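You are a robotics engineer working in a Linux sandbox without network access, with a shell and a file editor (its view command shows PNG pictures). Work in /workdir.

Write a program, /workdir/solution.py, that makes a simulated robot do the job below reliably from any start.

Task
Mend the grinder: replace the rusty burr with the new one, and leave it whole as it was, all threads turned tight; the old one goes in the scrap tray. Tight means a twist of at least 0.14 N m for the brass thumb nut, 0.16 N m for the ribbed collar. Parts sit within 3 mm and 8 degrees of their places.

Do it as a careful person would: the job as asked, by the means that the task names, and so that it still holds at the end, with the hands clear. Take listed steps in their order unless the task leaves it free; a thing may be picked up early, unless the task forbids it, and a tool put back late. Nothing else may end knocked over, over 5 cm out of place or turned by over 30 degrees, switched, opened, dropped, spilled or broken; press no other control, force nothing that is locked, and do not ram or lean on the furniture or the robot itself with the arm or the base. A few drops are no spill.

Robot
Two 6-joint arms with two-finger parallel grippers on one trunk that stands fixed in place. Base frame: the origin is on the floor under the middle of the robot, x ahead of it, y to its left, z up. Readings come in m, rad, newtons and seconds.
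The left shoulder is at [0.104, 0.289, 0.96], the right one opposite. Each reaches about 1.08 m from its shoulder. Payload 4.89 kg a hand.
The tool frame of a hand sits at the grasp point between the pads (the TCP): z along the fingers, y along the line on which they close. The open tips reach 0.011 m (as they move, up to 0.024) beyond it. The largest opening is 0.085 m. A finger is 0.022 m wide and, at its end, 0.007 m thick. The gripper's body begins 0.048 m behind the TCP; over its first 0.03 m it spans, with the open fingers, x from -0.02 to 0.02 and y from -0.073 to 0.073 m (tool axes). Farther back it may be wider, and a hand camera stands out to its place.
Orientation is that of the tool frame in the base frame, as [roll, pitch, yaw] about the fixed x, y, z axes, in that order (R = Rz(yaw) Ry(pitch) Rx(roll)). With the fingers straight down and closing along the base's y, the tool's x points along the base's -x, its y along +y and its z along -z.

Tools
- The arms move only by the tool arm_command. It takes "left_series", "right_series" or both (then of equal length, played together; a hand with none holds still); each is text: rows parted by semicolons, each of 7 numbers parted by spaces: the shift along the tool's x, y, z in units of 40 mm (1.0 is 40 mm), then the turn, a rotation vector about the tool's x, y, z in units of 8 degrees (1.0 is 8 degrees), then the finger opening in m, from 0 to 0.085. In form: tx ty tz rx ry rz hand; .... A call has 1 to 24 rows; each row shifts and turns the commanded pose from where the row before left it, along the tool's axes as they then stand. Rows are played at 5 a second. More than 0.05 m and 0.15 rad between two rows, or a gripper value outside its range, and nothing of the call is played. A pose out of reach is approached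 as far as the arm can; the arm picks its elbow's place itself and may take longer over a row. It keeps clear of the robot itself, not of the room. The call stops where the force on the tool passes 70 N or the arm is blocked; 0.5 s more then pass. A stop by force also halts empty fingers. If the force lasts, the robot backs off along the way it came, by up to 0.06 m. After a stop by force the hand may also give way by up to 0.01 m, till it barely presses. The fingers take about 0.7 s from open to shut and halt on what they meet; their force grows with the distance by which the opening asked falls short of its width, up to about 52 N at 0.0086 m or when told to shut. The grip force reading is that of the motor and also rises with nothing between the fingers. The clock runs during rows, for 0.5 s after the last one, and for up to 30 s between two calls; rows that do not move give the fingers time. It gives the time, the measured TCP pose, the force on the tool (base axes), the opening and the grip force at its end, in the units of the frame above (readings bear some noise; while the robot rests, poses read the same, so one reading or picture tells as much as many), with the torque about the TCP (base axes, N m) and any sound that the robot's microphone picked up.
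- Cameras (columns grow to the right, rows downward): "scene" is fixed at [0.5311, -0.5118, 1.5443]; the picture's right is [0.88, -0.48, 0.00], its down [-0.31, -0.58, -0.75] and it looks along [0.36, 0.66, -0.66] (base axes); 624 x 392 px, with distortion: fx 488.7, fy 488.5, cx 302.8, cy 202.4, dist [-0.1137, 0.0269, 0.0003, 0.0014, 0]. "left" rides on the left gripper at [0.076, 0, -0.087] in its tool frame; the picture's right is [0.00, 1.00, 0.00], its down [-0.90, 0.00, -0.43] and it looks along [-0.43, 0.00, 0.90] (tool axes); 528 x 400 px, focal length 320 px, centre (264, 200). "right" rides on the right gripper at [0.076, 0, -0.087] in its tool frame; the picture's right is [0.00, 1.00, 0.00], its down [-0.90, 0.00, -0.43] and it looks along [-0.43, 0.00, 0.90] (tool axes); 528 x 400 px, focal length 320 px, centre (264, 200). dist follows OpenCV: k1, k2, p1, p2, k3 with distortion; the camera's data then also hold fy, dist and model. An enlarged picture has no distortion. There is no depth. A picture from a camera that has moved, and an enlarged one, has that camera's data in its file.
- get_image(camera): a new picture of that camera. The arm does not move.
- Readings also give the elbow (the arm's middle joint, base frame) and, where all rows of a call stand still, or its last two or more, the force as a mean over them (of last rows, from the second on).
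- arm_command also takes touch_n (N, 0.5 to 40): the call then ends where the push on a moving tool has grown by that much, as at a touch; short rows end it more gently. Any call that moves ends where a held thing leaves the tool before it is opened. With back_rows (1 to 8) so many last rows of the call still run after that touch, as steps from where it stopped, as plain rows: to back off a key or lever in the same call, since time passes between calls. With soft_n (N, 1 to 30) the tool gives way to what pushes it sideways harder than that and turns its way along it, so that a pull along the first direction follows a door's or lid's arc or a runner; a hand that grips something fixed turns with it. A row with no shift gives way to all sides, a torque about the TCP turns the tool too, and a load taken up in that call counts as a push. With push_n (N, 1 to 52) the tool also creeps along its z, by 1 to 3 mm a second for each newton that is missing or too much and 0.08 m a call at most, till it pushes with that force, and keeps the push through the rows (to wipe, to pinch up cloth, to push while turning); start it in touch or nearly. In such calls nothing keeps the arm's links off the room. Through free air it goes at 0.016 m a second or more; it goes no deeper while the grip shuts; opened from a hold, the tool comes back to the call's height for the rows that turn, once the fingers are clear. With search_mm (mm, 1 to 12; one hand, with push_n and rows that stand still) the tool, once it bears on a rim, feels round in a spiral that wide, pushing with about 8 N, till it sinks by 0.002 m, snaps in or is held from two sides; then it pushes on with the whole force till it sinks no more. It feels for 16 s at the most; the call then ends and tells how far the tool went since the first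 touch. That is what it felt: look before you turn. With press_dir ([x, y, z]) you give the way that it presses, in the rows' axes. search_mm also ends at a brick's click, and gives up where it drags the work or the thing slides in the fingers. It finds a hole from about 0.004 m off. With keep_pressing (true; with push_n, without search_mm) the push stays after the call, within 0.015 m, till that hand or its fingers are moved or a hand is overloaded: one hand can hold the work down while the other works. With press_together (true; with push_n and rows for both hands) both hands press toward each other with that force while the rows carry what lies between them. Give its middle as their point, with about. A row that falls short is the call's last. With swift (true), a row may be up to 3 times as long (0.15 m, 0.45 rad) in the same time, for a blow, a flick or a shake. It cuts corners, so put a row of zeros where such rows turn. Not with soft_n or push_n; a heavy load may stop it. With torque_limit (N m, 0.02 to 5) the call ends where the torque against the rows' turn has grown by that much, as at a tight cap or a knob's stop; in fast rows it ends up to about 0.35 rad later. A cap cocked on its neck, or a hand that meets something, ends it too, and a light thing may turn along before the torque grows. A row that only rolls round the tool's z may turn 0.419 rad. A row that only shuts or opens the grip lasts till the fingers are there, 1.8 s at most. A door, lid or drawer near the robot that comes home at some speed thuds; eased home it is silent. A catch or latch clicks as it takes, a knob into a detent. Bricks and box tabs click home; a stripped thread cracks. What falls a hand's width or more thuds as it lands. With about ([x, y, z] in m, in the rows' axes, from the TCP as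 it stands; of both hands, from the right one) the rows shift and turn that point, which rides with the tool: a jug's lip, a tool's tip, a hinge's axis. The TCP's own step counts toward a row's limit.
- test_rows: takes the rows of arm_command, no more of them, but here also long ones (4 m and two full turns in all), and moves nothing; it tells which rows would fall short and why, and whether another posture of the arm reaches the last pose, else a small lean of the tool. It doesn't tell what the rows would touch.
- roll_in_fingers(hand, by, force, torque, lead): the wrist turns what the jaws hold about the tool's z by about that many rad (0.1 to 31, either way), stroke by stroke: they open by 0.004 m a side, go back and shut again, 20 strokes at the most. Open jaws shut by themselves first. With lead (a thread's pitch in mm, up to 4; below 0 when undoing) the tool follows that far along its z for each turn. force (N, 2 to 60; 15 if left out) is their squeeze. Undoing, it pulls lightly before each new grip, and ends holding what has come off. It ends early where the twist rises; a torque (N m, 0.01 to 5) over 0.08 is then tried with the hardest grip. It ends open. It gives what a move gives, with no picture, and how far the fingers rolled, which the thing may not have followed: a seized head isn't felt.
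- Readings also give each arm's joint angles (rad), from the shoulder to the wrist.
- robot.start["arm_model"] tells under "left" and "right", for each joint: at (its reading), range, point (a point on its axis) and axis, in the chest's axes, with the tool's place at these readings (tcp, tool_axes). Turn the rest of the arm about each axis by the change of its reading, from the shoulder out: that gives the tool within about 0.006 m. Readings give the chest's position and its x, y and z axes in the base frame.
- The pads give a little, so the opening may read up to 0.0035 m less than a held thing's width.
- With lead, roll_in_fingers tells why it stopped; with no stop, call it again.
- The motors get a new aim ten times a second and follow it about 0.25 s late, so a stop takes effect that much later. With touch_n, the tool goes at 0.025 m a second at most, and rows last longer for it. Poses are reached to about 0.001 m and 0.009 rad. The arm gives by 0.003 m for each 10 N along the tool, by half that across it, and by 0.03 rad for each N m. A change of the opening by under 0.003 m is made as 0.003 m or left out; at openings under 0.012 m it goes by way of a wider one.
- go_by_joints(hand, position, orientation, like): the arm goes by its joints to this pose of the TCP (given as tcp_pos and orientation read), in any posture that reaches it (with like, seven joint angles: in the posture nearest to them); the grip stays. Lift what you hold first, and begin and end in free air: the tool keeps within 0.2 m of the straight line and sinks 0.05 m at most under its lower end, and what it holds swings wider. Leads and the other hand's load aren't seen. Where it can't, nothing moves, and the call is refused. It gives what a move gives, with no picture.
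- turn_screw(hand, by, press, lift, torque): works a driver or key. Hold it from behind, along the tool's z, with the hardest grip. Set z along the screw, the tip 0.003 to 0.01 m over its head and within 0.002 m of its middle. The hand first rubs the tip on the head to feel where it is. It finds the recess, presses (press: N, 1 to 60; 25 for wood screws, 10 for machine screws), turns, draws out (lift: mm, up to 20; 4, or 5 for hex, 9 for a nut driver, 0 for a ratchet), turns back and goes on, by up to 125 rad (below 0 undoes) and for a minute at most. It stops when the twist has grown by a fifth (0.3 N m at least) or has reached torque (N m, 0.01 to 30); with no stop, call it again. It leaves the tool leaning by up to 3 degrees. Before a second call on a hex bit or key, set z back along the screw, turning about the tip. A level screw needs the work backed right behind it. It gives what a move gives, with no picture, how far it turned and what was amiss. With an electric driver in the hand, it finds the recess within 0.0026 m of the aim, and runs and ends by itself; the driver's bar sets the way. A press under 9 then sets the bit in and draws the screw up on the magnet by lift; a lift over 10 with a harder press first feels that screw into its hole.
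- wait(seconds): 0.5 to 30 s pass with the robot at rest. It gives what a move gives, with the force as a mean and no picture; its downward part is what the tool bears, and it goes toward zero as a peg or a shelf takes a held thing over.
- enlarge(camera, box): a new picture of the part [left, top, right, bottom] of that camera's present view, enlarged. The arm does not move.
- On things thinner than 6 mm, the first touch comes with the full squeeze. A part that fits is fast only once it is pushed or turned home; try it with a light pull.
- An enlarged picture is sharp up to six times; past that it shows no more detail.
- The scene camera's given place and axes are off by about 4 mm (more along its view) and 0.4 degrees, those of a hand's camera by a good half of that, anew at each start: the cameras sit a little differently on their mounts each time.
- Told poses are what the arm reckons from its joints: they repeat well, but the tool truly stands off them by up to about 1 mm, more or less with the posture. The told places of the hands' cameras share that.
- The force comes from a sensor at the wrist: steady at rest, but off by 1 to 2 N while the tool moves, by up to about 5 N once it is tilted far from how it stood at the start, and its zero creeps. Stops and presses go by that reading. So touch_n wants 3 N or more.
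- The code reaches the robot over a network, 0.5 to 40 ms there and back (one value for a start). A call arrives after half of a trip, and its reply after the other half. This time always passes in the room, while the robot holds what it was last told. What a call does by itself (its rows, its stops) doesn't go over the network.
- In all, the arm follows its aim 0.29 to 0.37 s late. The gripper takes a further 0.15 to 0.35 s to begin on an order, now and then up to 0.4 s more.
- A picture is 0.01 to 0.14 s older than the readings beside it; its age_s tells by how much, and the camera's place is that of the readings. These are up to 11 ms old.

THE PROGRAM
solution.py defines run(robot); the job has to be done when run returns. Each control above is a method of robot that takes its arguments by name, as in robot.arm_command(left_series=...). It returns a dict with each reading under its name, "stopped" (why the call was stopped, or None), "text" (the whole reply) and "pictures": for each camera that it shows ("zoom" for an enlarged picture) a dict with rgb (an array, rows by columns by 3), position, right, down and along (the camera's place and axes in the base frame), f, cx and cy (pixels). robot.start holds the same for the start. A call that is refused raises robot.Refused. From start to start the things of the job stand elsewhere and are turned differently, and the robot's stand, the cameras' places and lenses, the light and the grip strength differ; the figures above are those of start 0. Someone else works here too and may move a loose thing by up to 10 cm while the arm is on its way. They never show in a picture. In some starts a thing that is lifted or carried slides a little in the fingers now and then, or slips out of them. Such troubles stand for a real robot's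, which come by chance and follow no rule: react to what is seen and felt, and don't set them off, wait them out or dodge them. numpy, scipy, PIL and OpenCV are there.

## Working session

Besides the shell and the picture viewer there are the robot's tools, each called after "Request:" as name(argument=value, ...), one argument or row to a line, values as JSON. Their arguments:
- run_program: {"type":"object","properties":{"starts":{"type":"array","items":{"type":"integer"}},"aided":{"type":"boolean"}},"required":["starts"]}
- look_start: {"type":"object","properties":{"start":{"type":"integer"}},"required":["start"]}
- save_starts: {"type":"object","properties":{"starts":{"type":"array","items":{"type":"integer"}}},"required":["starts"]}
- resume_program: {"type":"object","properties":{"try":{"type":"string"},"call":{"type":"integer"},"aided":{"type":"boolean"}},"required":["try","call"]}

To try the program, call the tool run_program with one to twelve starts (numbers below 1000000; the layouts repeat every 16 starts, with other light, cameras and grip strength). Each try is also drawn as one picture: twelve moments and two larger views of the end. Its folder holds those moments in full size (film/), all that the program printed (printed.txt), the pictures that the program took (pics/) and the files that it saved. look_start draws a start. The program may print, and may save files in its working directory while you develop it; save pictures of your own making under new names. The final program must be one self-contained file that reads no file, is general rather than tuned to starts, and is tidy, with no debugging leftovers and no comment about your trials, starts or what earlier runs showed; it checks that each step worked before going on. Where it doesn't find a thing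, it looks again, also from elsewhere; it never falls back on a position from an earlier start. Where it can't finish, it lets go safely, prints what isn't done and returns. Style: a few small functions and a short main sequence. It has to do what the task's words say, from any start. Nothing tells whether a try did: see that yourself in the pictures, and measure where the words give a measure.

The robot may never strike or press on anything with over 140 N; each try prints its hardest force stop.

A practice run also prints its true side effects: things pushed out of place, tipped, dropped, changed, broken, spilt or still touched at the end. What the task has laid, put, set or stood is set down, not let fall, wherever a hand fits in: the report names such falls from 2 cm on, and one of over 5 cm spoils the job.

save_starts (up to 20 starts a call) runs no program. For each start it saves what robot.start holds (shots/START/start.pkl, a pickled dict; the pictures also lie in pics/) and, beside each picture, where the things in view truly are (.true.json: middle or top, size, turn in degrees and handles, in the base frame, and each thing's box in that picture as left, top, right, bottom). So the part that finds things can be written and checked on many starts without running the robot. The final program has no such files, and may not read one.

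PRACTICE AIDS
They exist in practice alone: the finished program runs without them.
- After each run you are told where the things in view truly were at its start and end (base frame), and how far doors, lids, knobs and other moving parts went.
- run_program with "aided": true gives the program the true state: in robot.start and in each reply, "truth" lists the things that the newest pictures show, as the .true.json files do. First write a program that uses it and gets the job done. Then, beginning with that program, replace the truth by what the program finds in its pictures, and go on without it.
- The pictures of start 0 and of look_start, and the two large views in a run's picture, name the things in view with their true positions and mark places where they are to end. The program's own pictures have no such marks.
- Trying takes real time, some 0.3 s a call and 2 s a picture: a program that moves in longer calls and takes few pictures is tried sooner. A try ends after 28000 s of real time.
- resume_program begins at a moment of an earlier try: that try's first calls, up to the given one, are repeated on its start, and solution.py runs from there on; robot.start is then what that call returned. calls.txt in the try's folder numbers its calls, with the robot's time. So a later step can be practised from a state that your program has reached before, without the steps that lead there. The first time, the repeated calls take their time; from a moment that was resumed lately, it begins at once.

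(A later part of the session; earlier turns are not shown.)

```bash
cd /workdir; wc -l dev/main.py dev/main_041.py; cat dev/hook.py; cat dev/inject2.py; ls runs | tail -20
```

```text
  1240 dev/main.py
  1198 dev/main_041.py
  2438 total


# ======== development logging only ========
import pickle as _pk, sys as _sys, traceback as _tb, time as _tm
np.set_printoptions(precision=2, suppress=True, linewidth=200)
_run = run
_L = dict(n=0, t=0, truth={}, views=[], last=None, tq=[])
_NAME = {'rusty burr': 'rusty burr', 'thumb nut': 'brass thumb nut', 'ring burr': 'ring burr', 'collar': 'ribbed collar', 'hopper': 'bean hopper', 'lid': 'hopper lid', 'new burr': 'new burr', 'neck': 'coffee grinder'}
import builtins as _bi
_LOG = open('log.txt', 'w'); _OUT = []
def _say(*a): _bi.print(f"[{_L['n']} {_L['t']:.0f}s]", *a, file=_LOG, flush=True)
def print(*a):
    _say('!!', *a); _OUT.append(f"[{_L['n']}] " + ' '.join(map(str, a))[:70])
class _Robot:
    def __init__(s, r): s._r = r; s.start = r.start; s.Refused = r.Refused
    def __getattr__(s, k):
        f = getattr(s._r, k)
        def g(**kw):
            _L['n'] += 1
            r = f(**kw); _L['t'] = r.get('time', _L['t']); _L['last'] = r
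            _L['tq'].append(r.get(_L.get('side', 'left') + '_wrist_torque', [0] * 3)[2])
            if 'out of reach' in r['text']: _say('  REACH', r['text'].split('out of reach')[1][:150])
            if r.get('pictures'):
                for t in r.get('truth') or []: _L['truth'][t['name']] = (t, _L['n'])
            if k == 'roll_in_fingers': _say('  roll', kw['by'], 'rolled', r.get('fingers rolled'), 'z', r[kw['hand'] + '_tcp_pos'][2], 'F', r[kw['hand'] + '_contact_force'], (r['stopped'] or '')[:70])
            elif r['stopped'] and 'touch_n' not in kw: _say('  STOP', r['stopped'][:150])
            snd = [l for l in r['text'].split('\n') if 'sound' in l.lower() or 'heard' in l.lower()]
            if snd: _say('  SOUND', snd); 'thud' in snd[0] and _OUT.append(f"[{_L['n']}] thud")
            return r
        return g
def _truth(part):
    for k, (t, n) in _L['truth'].items():
        if n == _L['n'] and (k == _NAME[part.name] or (part.name == 'rusty burr' and ('old' in k or 'rust' in k)) or (part.name == 'ring burr' and ('outer' in k or 'ring' in k))): return t
def _wrap(cls, name, after=None, before=None):
    f = getattr(cls, name)
    def g(s, *a, **k):
        b = before(s, *a) if before else None
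        r = f(s, *a, **k)
        if after: after(s, r, b, *a)
        return r
    setattr(cls, name, g)
def _look(s, v, b, *a):
    _L['views'].append(dict(n=_L['n'], camera=v.camera.copy(), tool=s.pose.copy(), f=v.focal, c=v.centre, at=a[0].copy() if a else None, held=s.part and s.part.name, hold=s.hold, by=_sys._getframe(2).f_code.co_name, truth=_L['last'].get('truth')))
_wrap(Hand, 'look', _look)
_wrap(Job, 'take_over', lambda s, r, b, hand: (_L.update(side=hand.side, hand=hand), b is hand or _say('HAND', hand.side)), lambda s, hand: s.hand)
_wrap(Hand, 'calibrate', lambda s, r, b, v: (_L.update(side=s.side, hand=s), _say('calibrate', s.side, r, (s.mount - CAMERA)[:3, 3] * 1e3)))
def _fit(s, r, b, *a): _L['share'] = r[1]; _L['fit'] = r[0]
_wrap(View, 'fit', _fit)
def _shows(s, r, b, part, guess, *a):
    _L['views'][-1].setdefault('shows', []).append((part.name, guess.copy(), _L['fit'].copy(), _L['share'], r is not None))
    if r is not None: _L['fit'] = r
    if r is None:
        if _L['share'] > 0.4 or _L['views'][-1]['by'] == 'inspect': _say('    no', part.name, guess[:3, 3] * 1e3, 'share %.2f' % _L['share'])
    else:
        _L['raw'] = r.copy()
        if _L['views'][-1]['by'] != 'inspect': _say('    sighted', part.name, r[:3, 3] * 1e3, 'share %.2f' % _L['share'])
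_wrap(View, 'shows', _shows)
def _located(s, r, b, part):
    t = _truth(part); p = part.pose if slant(part.pose) > 0.07 else _L['raw']; e = ''
    if t and part.name != 'neck': e = f"err {((p[:3, 3] - [*t['centre'][:2], t['foot_top_z'][1]]) if t['tilt'] < 5 else apply(p, part.middle) - t['centre']) * 1e3} yaw {np.degrees(heading(p)):.1f} true {t['yaw']} tilt {t['tilt']}"
    d = '' if b is None else (p - b)[:3, 3] * 1e3
    _say('located', part.name, p[:3, 3] * 1e3, 'sl %.1f share %.2f' % (np.degrees(slant(p)), _L['share']), 'vs expected', d, e, 'SEATED' if s.is_seated(part) else '', 'G %.1f' % np.degrees(heading(s.grinder)))
_wrap(Job, 'locate', _located, lambda s, part: None if part.pose is None else part.pose.copy())
def _held(s, r, b):
    h = s.hand; d = inv(h.hold) - inv(b); raw = inv(h.pose) @ _L['fit']
    _say('  hold', h.part.name, 'in tool', inv(b)[:3, 3] * 1e3, 'changed', d[:3, 3] * 1e3, 'turn %.1f' % np.degrees(Rotation.from_matrix((b @ inv(h.hold))[:3, :3]).magnitude()), 'share %.2f' % _L['share'], 'op', h.read('opening'), 'ff', h.read('finger_force'))
_wrap(Job, 'check_hold', _held, lambda s: s.hand.hold.copy())
_wrap(Job, 'lower', lambda s, r, b, goal, *a: (_L.update(job=s, goal=goal), _say('  lower gap %.1f' % (s.gap(goal) * 1e3), 'F', s.hand.read('contact_force'))))
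_wrap(Hand, 'press', lambda s, r, b, f: _say('  press', f, 'off', (s.pose @ inv(s.hold) - _L['goal'])[:3, 3] * 1e3, 'F', s.read('contact_force'), (s.reply['stopped'] or '')[30:100]))
_wrap(Job, 'bears', lambda s, r, b, *a: _say('  bears', r, _L['tq'][b:], 'z', s.hand.read('tcp_pos')[2]), lambda s, t: len(_L['tq']))
_wrap(Job, 'take', lambda s, r, b, part, hold: _say('  took', part.name, 'tilt %.0f' % np.degrees(np.pi - slant(s.hand.aim)), 'op', s.hand.read('opening'), 'ff', s.hand.read('finger_force')))
for _k in ('put_aside', 'scrap', 'mount'): _wrap(Job, _k, None, lambda s, part, k=_k: _say('=====', k, part.name))
_wrap(Job, 'recover', None, lambda s: _say('RECOVER holding', s.hand.part and s.hand.part.name, s.hand.read('tcp_pos'), 'ff', s.hand.read('finger_force')))
def _over(s, r, b, number, *a):
    f = _sys._getframe(2)
    if f.f_code.co_name == 'seek_standing':
        part = f.f_locals['part']; t = _truth(part)
        if part.pose is not None and f.f_locals['height'] == f.f_locals['heights'][0]: _say('    searching', number, part.name, t and (t['centre'], t['foot_top_z'], 'tilt', t['tilt'], 'yaw', t['yaw']))
_wrap(Job, 'overlook', _over)
def _tumbled(s, r, b, part, guess, spread, may_be):
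    _L['views'][-1]['tumbled'] = (part.name, guess.copy(), spread, r)
    if r is not None:
        _L['raw'] = r.copy(); _L['share'] = s.snap(part, r)[1]
        _say('    tumbled', spread, part.name, apply(r, part.middle) * 1e3, 'tilt %.0f axis %.0f share %.2f' % (np.degrees(slant(r)), np.degrees(np.arctan2(r[1, 2], r[0, 2])), _L['share']))
    elif spread < 0.05: _say('    not tumbled', part.name, guess[:3, 3] * 1e3)
_wrap(View, 'tumbled', _tumbled)
_wrap(Job, 'plan_rescue', lambda s, r, b, part: _say('  no rescue', part.name) if r is None else _say('  rescue', part.name, 'slant %.0f -> %.0f span %.1f tool tilt %.0f in part %.0f' % (np.degrees(slant(part.pose)), np.degrees(part.tilt), part.span * 1e3, np.degrees(np.pi - slant(part.pose @ r)), np.degrees(np.pi - slant(r))), 'spin %.2f' % s.hand.posture(part.pose @ r)[2]))
def run(robot):
    t0 = _tm.process_time()
    try: _run(_Robot(robot))
    except Exception: _tb.print_exc(file=_LOG); _OUT.append(_tb.format_exc()[-400:])
    finally:
        _say('end; cpu %.0f' % (_tm.process_time() - t0)); _pk.dump(_L['views'], open('views.pkl', 'wb'))
        _O = [o for o in _OUT if o != 'DROP' and 'slipped' not in o and 'thud' not in o]; _bi.print(_OUT.count('DROP'), 'drops', sum('slipped' in o for o in _OUT), 'slips', ' | '.join(_O if len(_O) < 6 else _O[:3] + ['...'] + _O[-2:]))

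# ======== development: drop the part soon after it is lifted ========
import random as _rnd
_CHANCE, _ONLY = 0.4, None
def _arm(s, part):
    if 'rng' not in _L: _L['rng'] = _rnd.Random(repr(s.robot.start['left_tcp_pos']) + repr(s.robot.start['pictures']['left']['rgb'][::50, ::50].sum()))
    g = _L['rng']; _L['drop'] = g.uniform(0.05, 0.11) if g.random() < _CHANCE and (not _ONLY or part.name in _ONLY) else None
for _k in ('put_aside', 'scrap', 'mount'): _wrap(Job, _k, None, _arm)
_getattr = _Robot.__getattr__
def _inject(s, k):
    f = _getattr(s, k)
    if k != 'arm_command': return f
    def g(**kw):
        hand = _L.get('hand')
        if not (hand and hand.part and _L.get('drop')) or 'push_n' in kw or kw.get('touch_n') == 4: return f(**kw)
        key = hand.side + '_series'; rows = kw[key].split('; ')
        gone = np.cumsum([0.04 * norm([float(v) for v in r.split()[:3]]) for r in rows])
        if gone[-1] <= _L['drop']:
            _L['drop'] -= gone[-1]; return f(**kw)
        n, _L['drop'] = max(0, int(np.argmax(gone > _L['drop'])) - 1), None; w = '%.4f' % (hand.part.span + 0.012)
        rows = rows[:n] + [r.rsplit(' ', 1)[0] + ' ' + w for r in (rows[n:] + ['0 0 0 0 0 0 0'] * 3)[:2]]
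        f(**{key: '; '.join(rows[:24])}); r = dict(f(**{key: '0 0 0 0 0 0 0'}))
        _say('INJECTED DROP', hand.part.name, r[hand.side + '_tcp_pos']); _OUT.append('DROP')
        r['stopped'] = 'the held thing left the tool'
        return r
    return g
_Robot.__getattr__ = _inject
042_start51
042_start52
042_start53
042_start54
042_start55
042_start56
042_start57
042_start58
042_start59
042_start60
042_start61
043_start0
043_start1
043_start2
043_start3
043_start4
043_start5
043_start6
043_start7
044_start3
```

```bash
cd /workdir; sed -n 1,420p dev/main.py
```

```text
"""Mends the coffee grinder: strips it to its shaft, swaps the burr and builds it up again.

Poses are 4x4 matrices in the base frame. A part's pose lies in the middle of its top face.
"""
import itertools
from dataclasses import dataclass
from functools import partial

import cv2
import numpy as np
from numpy.linalg import inv, norm
from scipy.spatial.transform import Rotation

TABLE = 0.74            # height of the bench top
BODY_TOP = 0.098        # the grinder's housing, over the bench
STUD_TOP = 0.136        # the tip of its shaft, over the bench
TRAY_FLOOR = 0.004
TRAY_SIZE = np.array([0.130, 0.104])
WOOD = (0.335, -0.06, -0.275)   # the tint of the side table, against that of the green bench
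WIDE_OPEN = 0.085
FAR = 1.02              # from a shoulder: a part that lies farther off is fetched by the other hand
TRIES, SEARCHES = 10, 3     # for one step
ASKEW, TOPPLED, UPSIDE_DOWN = 0.15, 0.7, 2.3    # slants of a part from which it counts as such


class Mishap(Exception):
    """A step went wrong, and may be tried again."""


class Lost(Mishap):
    """A thing was not found, wherever it was looked for."""


# ---------------------------------------------------------------- geometry

def frame(shift=(0, 0, 0), turn=(0, 0, 0)):
    pose = np.eye(4)
    pose[:3, :3], pose[:3, 3] = Rotation.from_rotvec(turn).as_matrix(), shift
    return pose


def upright(place, yaw=0.0):
    return frame(place, (0, 0, yaw))


def downward(yaw, tilt):
    """The tool with its fingers down and its camera behind them, leaning toward yaw by tilt."""
    return frame(turn=(0, 0, yaw)) @ frame(turn=(0, np.pi - tilt, 0))


def raised(pose, by):
    return frame((0, 0, by)) @ pose


def apply(pose, points):
    return points @ pose[:3, :3].T + pose[:3, 3]


def heading(pose):
    return np.arctan2(-pose[0, 1], pose[1, 1])


def slant(pose):
    return np.arccos(np.clip(pose[2, 2], -1, 1))


def wrap(angle):
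    return (angle + np.pi) % (2 * np.pi) - np.pi


def circle(radius, centre=(0, 0, 0), count=60):
    """Outlines are arrays of short strokes, each a pair of points."""
    angles = np.arange(count)[:, None] * 2 * np.pi / count + [0, 0.001]
    return centre + radius * np.stack([np.cos(angles), np.sin(angles), 0 * angles], -1)


def line(start, end, count=10):
    shares = np.linspace(0, 1, count)[:, None, None] + [[0], [0.001]]
    return start + shares * np.subtract(end, start)


def repeated(outline, times):
    return np.vstack([apply(upright((0, 0, 0), 2 * np.pi * k / times), outline) for k in range(times)])


# ---------------------------------------------------------------- the things

@dataclass(eq=False)
class Part:
    name: str
    outline: np.ndarray         # the round edges of its top face
    others: np.ndarray          # the edges of its foot and of its lugs
    profile: np.ndarray         # radius and height of its side, from the top face down
    seat: float                 # its top face over the bench, when fitted
    width: float = 0.0          # between the pads
    depth: float = 0.0          # of the fingertips under its top face
    aside: float = 0.0          # of the grip from its axis
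    ways: int = 1               # in how many turned positions it may be fitted
    key: np.ndarray = None      # the edges that show how it is turned
    rests: tuple = (0, 90, 180)     # the slants at which it may lie on the bench, in degrees
    props: tuple = (20, 40, 160)    # and those at which it may lean on something
    hues: tuple = ((0.6, 0.68), (1.9, 1.5))     # the least and the most of its red to its blue, and its green to its red
    pitch: float = 0.0          # of its thread
    travel: float = 0.0         # from the thread's start to its seat
    twist: float = 0.0          # what counts as tight, N m
    tight: bool = False
    measured: bool = False      # whether seat is as the camera saw it before the part came off
    fallen: bool = False        # and not properly set down since
    ever_fell: bool = False
    pose: np.ndarray = None
    span: float = 0.0           # between the pads, in the hold planned for it
    tilt: float = 0.0           # at which it is to be set down

    def __post_init__(self):
        self.radius, self.height = abs(self.profile).max(0)
        self.middle = np.array([0, 0, -self.height / 2])
        self.size, self.brown = np.hypot(self.radius, self.height / 2), self.hues[0][0] > 1
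        self.flip = frame(2 * self.middle, (0, np.pi, 0))

    def opening(self):
        return self.span + (0.014 if self.fallen else 0.022)

    def resting(self, place, yaw, tilt=0.0):
        """Its pose as it rests on place, tipped toward yaw by tilt."""
        lift = ((self.profile - self.middle[1:]) @ (np.sin(tilt), -np.cos(tilt))).max()
        return raised(upright(place, yaw), lift) @ frame(turn=(0, tilt, 0)) @ frame(-self.middle)

    def ground(self, pose):
        """The place on which it rests at this pose."""
        return apply(pose, self.middle) - apply(self.resting((0, 0, 0), 0, slant(pose)), self.middle)

    def may_rest(self, pose):
        return abs(slant(pose) - np.radians(self.rests)).min() < 0.3

    def silhouette(self, eye):
        """The edges that show from a point in the part's frame, evenly thinned out."""
        x, y, z = eye
        strokes, toward, grazings = [self.outline, self.others], upright((0, 0, 0), np.arctan2(y, x)), []
        for (r0, z0), (r1, z1) in zip(self.profile, self.profile[1:]):
            grazings.append((r0 - (z - z0) * (r1 - r0) / (z0 - z1)) / max(np.hypot(x, y), 1e-6))
            corner, side = circle(r0, (0, 0, z0)), line((r0, 0, z0), (r1, 0, z1), int(18 * (z0 - z1) / self.radius) + 2)
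            strokes.append(apply(toward, corner[np.sum(corner[:, 0, :1] / r0 > grazings[-2:], axis=1) == 1]))
            for turn in np.arccos(grazings[-1]) * np.array([1, -1]) if abs(grazings[-1]) < 1 else ():
                strokes.append(apply(toward @ upright((0, 0, 0), turn), side))
        strokes = np.vstack(strokes)
        rays = strokes[:, :1] + (eye - strokes[:, :1]) * np.linspace(0.003, 2 * self.size, 16)[:, None] / norm(eye)
        solid = np.interp(-rays[..., 2], -self.profile[:, 1], self.profile[:, 0], left=0, right=0)
        strokes = strokes[np.all(norm(rays[..., :2], axis=2) > solid - 0.0005, axis=1)]
        cells = np.round(strokes[:, 0] @ np.linalg.svd([eye])[2][1:].T * 15 / self.size)
        return strokes[np.unique(cells, axis=0, return_index=True)[1]]


def shape(top, foot, *profile):
    """A round part's edges and profile, from radii and depths in mm."""
    profile = np.array(profile) * (0.001, -0.001)
    return [np.vstack([circle(0.001 * radius, (0, 0, level), 60 if radius > 5 else 30) for radius in radii])
            for radii, level in ((top, 0), (foot, profile[-1, 1]))] + [profile]


def make_parts():
    """The bare neck, the stack on it from the bottom up, and the new burr."""
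    hole = repeated(line((0.00442, -0.0035, 0), (0.00442, 0.0035, 0)), 4)
    corners = [(0.0208, -0.004, -0.011), (0.024, -0.004, -0.011), (0.024, 0.004, -0.011), (0.0208, 0.004, -0.011)]
    lug = np.vstack([line(a, b, 5) for a, b in zip(corners, corners[1:])])
    cone = shape([8.8], [13.5], (8.8, 0), (8.8, 13), (13.2, 25), (13.5, 30))
    burr = dict(seat=0.125, width=0.017, depth=0.013, ways=4, key=hole, rests=(0, 101, 180), props=(20, 40, 65, 85))
    neck = Part('neck', *shape([23.6, 21.8], [25], (25, 0), (25, 11)), 0.1088)
    nut = Part('thumb nut', *shape([10.5, 3.3], [10.5, 4.4], (10.5, 0), (10.5, 14)), 0.139,
               width=0.0205, depth=0.012, ways=4, hues=((2, 0.54), (20, 1.1)), pitch=0.001, travel=0.0064, twist=0.14)
    ring = Part('ring burr', *shape([20.4, 15.3], [19.5, 15.3], (20.4, 0), (20.4, 24), (19.5, 25)), 0.120,
                width=0.039, depth=0.008, ways=2, key=lug)
    ring.others = np.vstack([ring.others, repeated(lug, 2), repeated(lug - (0, 0, 0.0064), 2)])
    collar = Part('collar', *shape([28.7, 22.3], [28.7, 25.9], (28.7, 0), (28.7, 37)), 0.1364,
                  width=0.056, depth=0.022, ways=4, pitch=0.002, travel=0.005, twist=0.16)
    collar.outline[60:] -= (0, 0, 0.0014)       # its bore is chamfered
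    hopper = Part('hopper', *shape([41.8, 38.8], [21.5, 17.6], (41.8, 0), (41.8, 30), (21.5, 56), (21.5, 70)), 0.194,
                  width=0.005, depth=0.025, aside=0.040, hues=((1.4, 0.62), (2.7, 1.05)), rests=(0, 63, 180))
    lid = Part('lid', *shape([42.9], [42.9], (42.9, 0), (42.9, 8.5)), 0.1955,
               width=0.023, depth=-0.003, rests=(0,), props=(12, 25, 40))
    old_burr = Part('rusty burr', *cone, hues=((1.7, 0.46), (4.8, 0.75)), **burr)
    return neck, old_burr, nut, ring, collar, hopper, lid, Part('new burr', *cone, **burr)


HOUSING = np.array([0.115, 0.150])
BUTTON = (0, -0.048, BODY_TOP)      # in the grinder's frame, which lies on its axis, at the bench
FINGERTIPS = np.vstack([line(np.multiply(a, (1, side, 1)), np.multiply(b, (1, side, 1)))
                        for side in (1, -1) for a, b in (
                            ((0.0097, 0.0445, 0.0092), (0.0097, 0.048, 0.0092)),
                            ((-0.006, 0.0427, 0.011), (0.007, 0.0427, 0.011)),
                            ((-0.011, 0.0427, 0.004), (-0.011, 0.0427, -0.008)),
                            ((0.011, 0.0491, 0.007), (0.011, 0.0491, 0.001)))])
OVERLOOKS = ((-0.1, -0.05, 0, 0.2), (0.04, 0, 0, 0), (-0.03, -0.2, 0.3, 0.2), (0, 0.12, -0.6, 0.2))
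TURNS = (0, 0.6, -0.6, 1.2, -1.2)       # by which a part may be turned as it is put aside
BITES = (0.002, 0.004, 0.006)           # how far the fingertips may overlap the end of a toppled part
RIGHTING = 1.25         # a part that is turned by this much settles on its next face
LEANS = np.arange(-10, 11) * 0.09       # the tilts of the tool at which a part may be gripped
WRIST = np.array([0, 0, -0.242])
CAMERA = frame((0.076, 0, -0.087), (0, -0.4438, 0)) @ frame(turn=(0, 0, np.pi / 2))


# ---------------------------------------------------------------- pictures

def sample(image, pixels):
    pixels = pixels.astype(np.float32) - 0.5
    return cv2.remap(image, pixels[..., 0], pixels[..., 1], cv2.INTER_LINEAR, borderValue=(np.nan,) * 3)


def edge_field(image, blur):
    """Per pixel, the direction across an edge as a doubled angle; near zero where there is none."""
    down, right = np.nan_to_num(np.gradient(cv2.GaussianBlur(image, (0, 0), blur), axis=(0, 1)))
    field = ((right + 1j * down) ** 2).sum(2) / ((right ** 2 + down ** 2).sum(2) + (1.6 / blur) ** 2)
    return np.dstack([field.real, field.imag]).astype(np.float32)


def unshaded(colours):
    """Colours in which shadows and gleams count for little."""
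    logs = np.log(colours + 8)
    return 40 * (logs - 0.7 * logs.mean(-1, keepdims=True))


def crossing(strokes):
    """What edge_field holds where an edge runs along these flat strokes."""
    along = (strokes[..., 1, :2] - strokes[..., 0, :2]) @ [1, 1j]
    doubled = -(along / abs(along)) ** 2
    return np.stack([doubled.real, doubled.imag], -1)


def match(field, strokes):
    """Per pixel of an edge_field, how well flat strokes laid round it (in pixels) agree with the edges."""
    half = int(abs(strokes[..., :2]).max()) + 2
    kernel = np.zeros((2 * half + 1, 2 * half + 1, 2), np.float32)
    columns, rows = np.round(strokes[:, 0, :2].T).astype(int) + half
    np.add.at(kernel, (rows, columns), crossing(strokes) / len(strokes))
    return sum(cv2.filter2D(field[..., k], -1, kernel[..., k], borderType=cv2.BORDER_CONSTANT) for k in (0, 1))


def summits(score, least):
    return (score == cv2.dilate(score, np.ones((9, 9)))) & (score > least)


class View:
    """A picture, with the pose of the camera that took it."""

    def __init__(self, picture, camera):
        self.camera, self.focal = camera, picture['f']
        self.centre = np.array([picture['cx'], picture['cy']])
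        self.rgb = cv2.GaussianBlur(picture['rgb'].astype(np.float32), (0, 0), 1.0)

    def pixel(self, points):
        seen = apply(inv(self.camera), points)
        return self.centre + self.focal * seen[..., :2] / seen[..., 2:]

    def scale(self, pose):
        """Pixels per metre at this pose."""
        return self.focal / norm(pose[:3, 3] - self.camera[:3, 3])

    def grid(self, centre, half, cell):
        """A level grid of points round centre, and their colours."""
        steps = np.arange(-round(half / cell), round(half / cell) + 1) * cell
        points = centre + np.stack(np.broadcast_arrays(steps[None], steps[:, None], 0), -1)
        return points, sample(self.rgb, self.pixel(points))

    def search(self, outline, centre, spread):
        """The likely places of a level, round outline within spread of centre, the best first."""
        cell = np.clip(spread / 40, 0.0003, 0.0008)
        points, colours = self.grid(centre, spread + abs(outline[..., :2]).max() + 4 * cell, cell)
        score = match(edge_field(colours, 0.8), outline / cell)
        peaks = summits(score, 0.3)
        return points[peaks][np.argsort(-score[peaks])[:30]]

    def rummage(self, part, guess, spread):
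        """Scores and poses of a part within spread of guess, the best first."""
        place, eye, cell = part.ground(guess), self.camera[:3, 3], max(part.size / 20, spread / 200)
        centre = place + (0, 0, part.radius)
        points, colours = self.grid(centre, spread + 1.2 * part.size, cell)
        field, found = edge_field(2 * unshaded(colours), 0.9), []

        def agreement(pose):
            rays = apply(pose, part.silhouette(apply(inv(pose), eye))) - eye
            return match(field, (eye - centre + rays * (centre - eye)[2] / rays[..., 2:]) / cell) * len(rays) ** 0.3

        for tilt, side in itertools.product(np.radians(part.rests + part.props), (0, np.pi)):
            yaws = heading(guess) + side + np.linspace(-1.5, 1.5, int(15 * np.sin(tilt)) + 1)
            poses = [part.resting(place, yaw, tilt) for yaw in yaws]
            scores = np.array([agreement(pose) for pose in poses])
            found += [(scores[:, i, j].max(), frame(points[i, j] - centre) @ poses[scores[:, i, j].argmax()])
                      for i, j in np.argwhere(summits(scores.max(0), 0.7))]
        return sorted(found, key=lambda option: -option[0])

    def sweep(self, outline, pose, spans):
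        """The best of a grid of poses: so far each way along and about the axes of this one."""
        step, lever = 0.0006, norm(outline, axis=2).max()
        counts = 2 * np.ceil(np.multiply(spans, [1, 1, 1, lever, lever, lever]) / step).astype(int) + 1
        grid = np.array(list(itertools.product(*(np.linspace(-s, s, n) for s, n in zip(spans, counts)))))
        turned = np.einsum('gij,nkj->gnki', Rotation.from_rotvec(grid[:, 3:]).as_matrix(), outline)
        strokes = self.pixel(apply(pose, turned + grid[:, None, None, :3]))
        field = edge_field(self.rgb, max(0.5, 0.4 * step * self.scale(pose)))
        score = np.nan_to_num(sample(field, strokes[:, :, 0]) * crossing(strokes)).sum(2).mean(1)
        return pose @ frame(*np.split(grid[score.argmax()], 2))

    def edges(self, strokes, reach):
        """For each stroke: the nearest strong edge within reach (pixels), its normal and its contrast."""
        pixels = self.pixel(strokes)
        along = pixels[:, 1] - pixels[:, 0]
        along /= norm(along, axis=1, keepdims=True)
        normal, steps = along[:, ::-1] * [1, -1], np.arange(-int(reach) - 3, int(reach) + 4)
        across = pixels[:, :1] + normal[:, None] * steps[:, None]
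        profile = sum(sample(self.rgb, across + k * along[:, None]) for k in (-2, 0, 2)) / 3
        slope = np.nan_to_num(norm(profile[:, 2:] - profile[:, :-2], axis=2))
        left, middle, right, steps = slope[:, :-2], slope[:, 1:-1], slope[:, 2:], steps[2:-2]
        peaks = middle * (middle >= np.maximum(left, right))
        best = np.arange(len(strokes)), (peaks * np.exp(-0.5 * (steps / reach) ** 2)).argmax(1)
        between = 0.5 * (left - right)[best] / np.minimum((left + right - 2 * middle)[best], -1e-6)
        return pixels[:, 0] + normal * (steps[best[1]] + between.clip(-1, 1))[:, None], normal, peaks[best]

    def fit(self, outline, pose, slack, within=0.001):
        """Snaps an outline to the edges, with this slack along and about its axes.

        Gives the pose and the share of the outline that lies on an edge.
        """
        change, scale, stiffness = np.zeros(6), self.scale(pose), np.maximum(slack, 1e-5) ** -2.0

        def misses(change):
            placed = apply(pose @ frame(*np.split(change, 2)), outline[:, 0])
            return ((self.pixel(placed) - found) * normal).sum(1) / scale

        for reach in within * np.array([1, 0.7, 0.5]):
            found, normal, contrast = self.edges(apply(pose @ frame(*np.split(change, 2)), outline), reach * scale)
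            for width in reach / np.array([2, 3, 4]):
                miss = misses(change)
                slopes = np.array([misses(change + nudge) - miss for nudge in 1e-5 * np.eye(6)]) / 1e-5
                weights = (np.minimum(contrast / 5, 1) / (1 + (miss / width) ** 2) / 0.0003) ** 2
                change -= np.linalg.solve(slopes * weights @ slopes.T + np.diag(stiffness),
                                          slopes @ (weights * miss) + stiffness * change)
        near = max(0.0002, 0.5 / scale, 0.005 * np.ptp(outline[..., 0]))
        return pose @ frame(*np.split(change, 2)), np.mean((abs(misses(change)) < near) & (contrast > 2))

    def shows(self, part, guess):
        """The pose of the part if it is about at guess, else None."""
        starts = [guess] + [upright(place, heading(guess)) for rise in (0, -0.002, 0.002)
                            for place in self.search(part.outline, raised(guess, rise)[:3, 3], 0.01)[:1]]
        fits = [self.fit(part.outline, start, (0.005, 0.005, 0.005, 0.05, 0.05, 0)) for start in starts]
        pose, share = next(fit for fit in fits if fit[1] > max(share for _, share in fits) - 0.03)
        if part.key is not None:
            x, y, _ = apply(inv(pose), self.camera[:3, 3])
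            pose = self.sweep(part.key, pose @ upright((0, 0, 0), np.arctan2(y, x)), (0, 0, 0, 0, 0, np.pi / part.ways))
            pose, share = self.fit(np.vstack([part.outline, part.key]), pose, (0.005, 0.005, 0.005, 0.05, 0.05, 0.1))
        face = apply(pose, 0.95 * part.outline[None, :60, 0])
        red, _, blue = np.median(np.nan_to_num(sample(self.rgb, self.pixel(face)))[0], axis=0)
        near = norm((pose - guess)[:3, 3]) < 0.015
        return pose if near and share > 0.6 and (red > 1.4 * blue) == part.brown else None

    def snap(self, part, pose):
        """As fit, for the whole of a part that lies anyhow."""
        for stage, within in enumerate(np.clip(part.size / np.array([4, 8, 16, 64]), 0.001, 0.006)):
            if stage == 2 and part.ways == 2:       # its lugs may point anywhere
                pose = self.sweep(part.others[120:], pose, (0, 0, 0, 0, 0, np.pi / 2))
            outline = part.silhouette(apply(inv(pose), self.camera[:3, 3]))
            pose, share = self.fit(outline, pose, (0.005, 0.005, 0.005, 0.1, 0.1, 0.05), within)
        return pose, share

    def is_reversed(self, part, pose, doubt):
        """Whether a part that seems to be at pose fits the picture better end for end."""
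        return self.snap(part, pose @ part.flip)[1] > self.snap(part, pose)[1] + doubt

    def contrast(self, part, pose):
        """The share of the part's contour at this pose that has its colour inside and another one outside."""
        middle, outline = self.pixel(apply(pose, part.middle)), part.silhouette(apply(inv(pose), self.camera[:3, 3]))
        rays = self.pixel(apply(pose, outline[:, 0])) - middle
        sectors = np.round(np.arctan2(*rays.T) * 12 / np.pi) % 24
        rim = np.array([max(rays[sectors == sector], key=norm) for sector in np.unique(sectors)])
        inner, outer = sample(self.rgb, middle + np.multiply.outer((0.85, 1.15), rim))
        red, green, blue = np.median(np.nan_to_num(inner), axis=0) + 0.1
        hue = np.array([red / blue, green / red])
        return all(hue == hue.clip(*part.hues)) * np.mean(norm(unshaded(inner) - unshaded(outer), axis=1) > 3)

    def tumbled(self, part, guess, spread, may_be):
        """The pose of the part if it lies anyhow within spread of guess and where it may be, else None."""
        def fitted(starts):
            fits = [(score, *self.snap(part, pose)) for score, pose in starts]
            fits = [(score, pose, share, self.contrast(part, pose)) for score, pose, share in fits if may_be(pose)]
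            return sorted(fits, key=lambda fit: -fit[0] * fit[2] * fit[3])

        starts = list(itertools.islice((start for start in self.rummage(part, guess, spread) if may_be(start[1])), 30))
        fits = fitted(starts + [(score, guess) for score, _ in starts[:1]])
        nudges = [frame(part.middle, turn) @ frame(-part.middle) for turn in circle(0.15, count=4)[:, 0]]
        fits += fitted((score, pose @ nudge) for score, pose, _, _ in fits[:3] for nudge in nudges)
        least = (0.57 if spread > 0.05 else 0.64) - 4 * part.size
        fits = [(score * share, pose) for score, pose, share, contrast in fits if share > max(least, 0.9 - contrast / 2)]
        if not fits:
            return None
        _, pose = max(fits, key=lambda fit: fit[0])
        if part.may_rest(pose @ part.flip) and self.is_reversed(part, pose, 0.1):
            pose = pose @ part.flip
        ray, above = pose[:3, 3] - self.camera[:3, 3], part.ground(pose)[2] - TABLE
        return frame(-ray * above / ray[2]) @ pose if above < 0.015 else pose


def find_grinder(picture):
    """Roughly where the grinder stands: the largest red patch in a picture of the scene camera."""
    red, green, blue = np.moveaxis(cv2.GaussianBlur(picture['rgb'].astype(np.float32), (0, 0), 1.0), 2, 0)
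    mask = cv2.morphologyEx(np.uint8(red > 2 * np.maximum(green, blue) + 8), cv2.MORPH_OPEN, np.ones((3, 3)))
    count, _, stats, middles = cv2.connectedComponentsWithStats(mask)
    if count < 2 or stats[1:, cv2.CC_STAT_AREA].max() < 400:
        return None
    lens = np.array([[picture['f'], 0, picture['cx']], [0, picture.get('fy', picture['f']), picture['cy']], [0, 0, 1]])
    middle = middles[1 + stats[1:, cv2.CC_STAT_AREA].argmax()]
    x, y = cv2.undistortPoints(middle[None, None], lens, picture.get('dist')).ravel()
    ray = x * picture['right'] + y * picture['down'] + picture['along']
    place = picture['position'] + ray * (TABLE + 0.7 * BODY_TOP - picture['position'][2]) / ray[2]
    return upright((*place[:2], TABLE), -np.pi / 2)


def find_heading(view, grinder):
    """The grinder's pose, turned to fit the straight edges of its red housing and the place of its button."""
    def redness(colours):
        return (colours[..., 0] - colours[..., 1]) / (colours[..., 0] + colours[..., 1] + 30)

    _, colours = view.grid(grinder[:3, 3] + (0, 0, BODY_TOP), 0.11, 0.001)
    down, right = np.nan_to_num(np.gradient(cv2.GaussianBlur(redness(colours), (0, 0), 2.0)))
```

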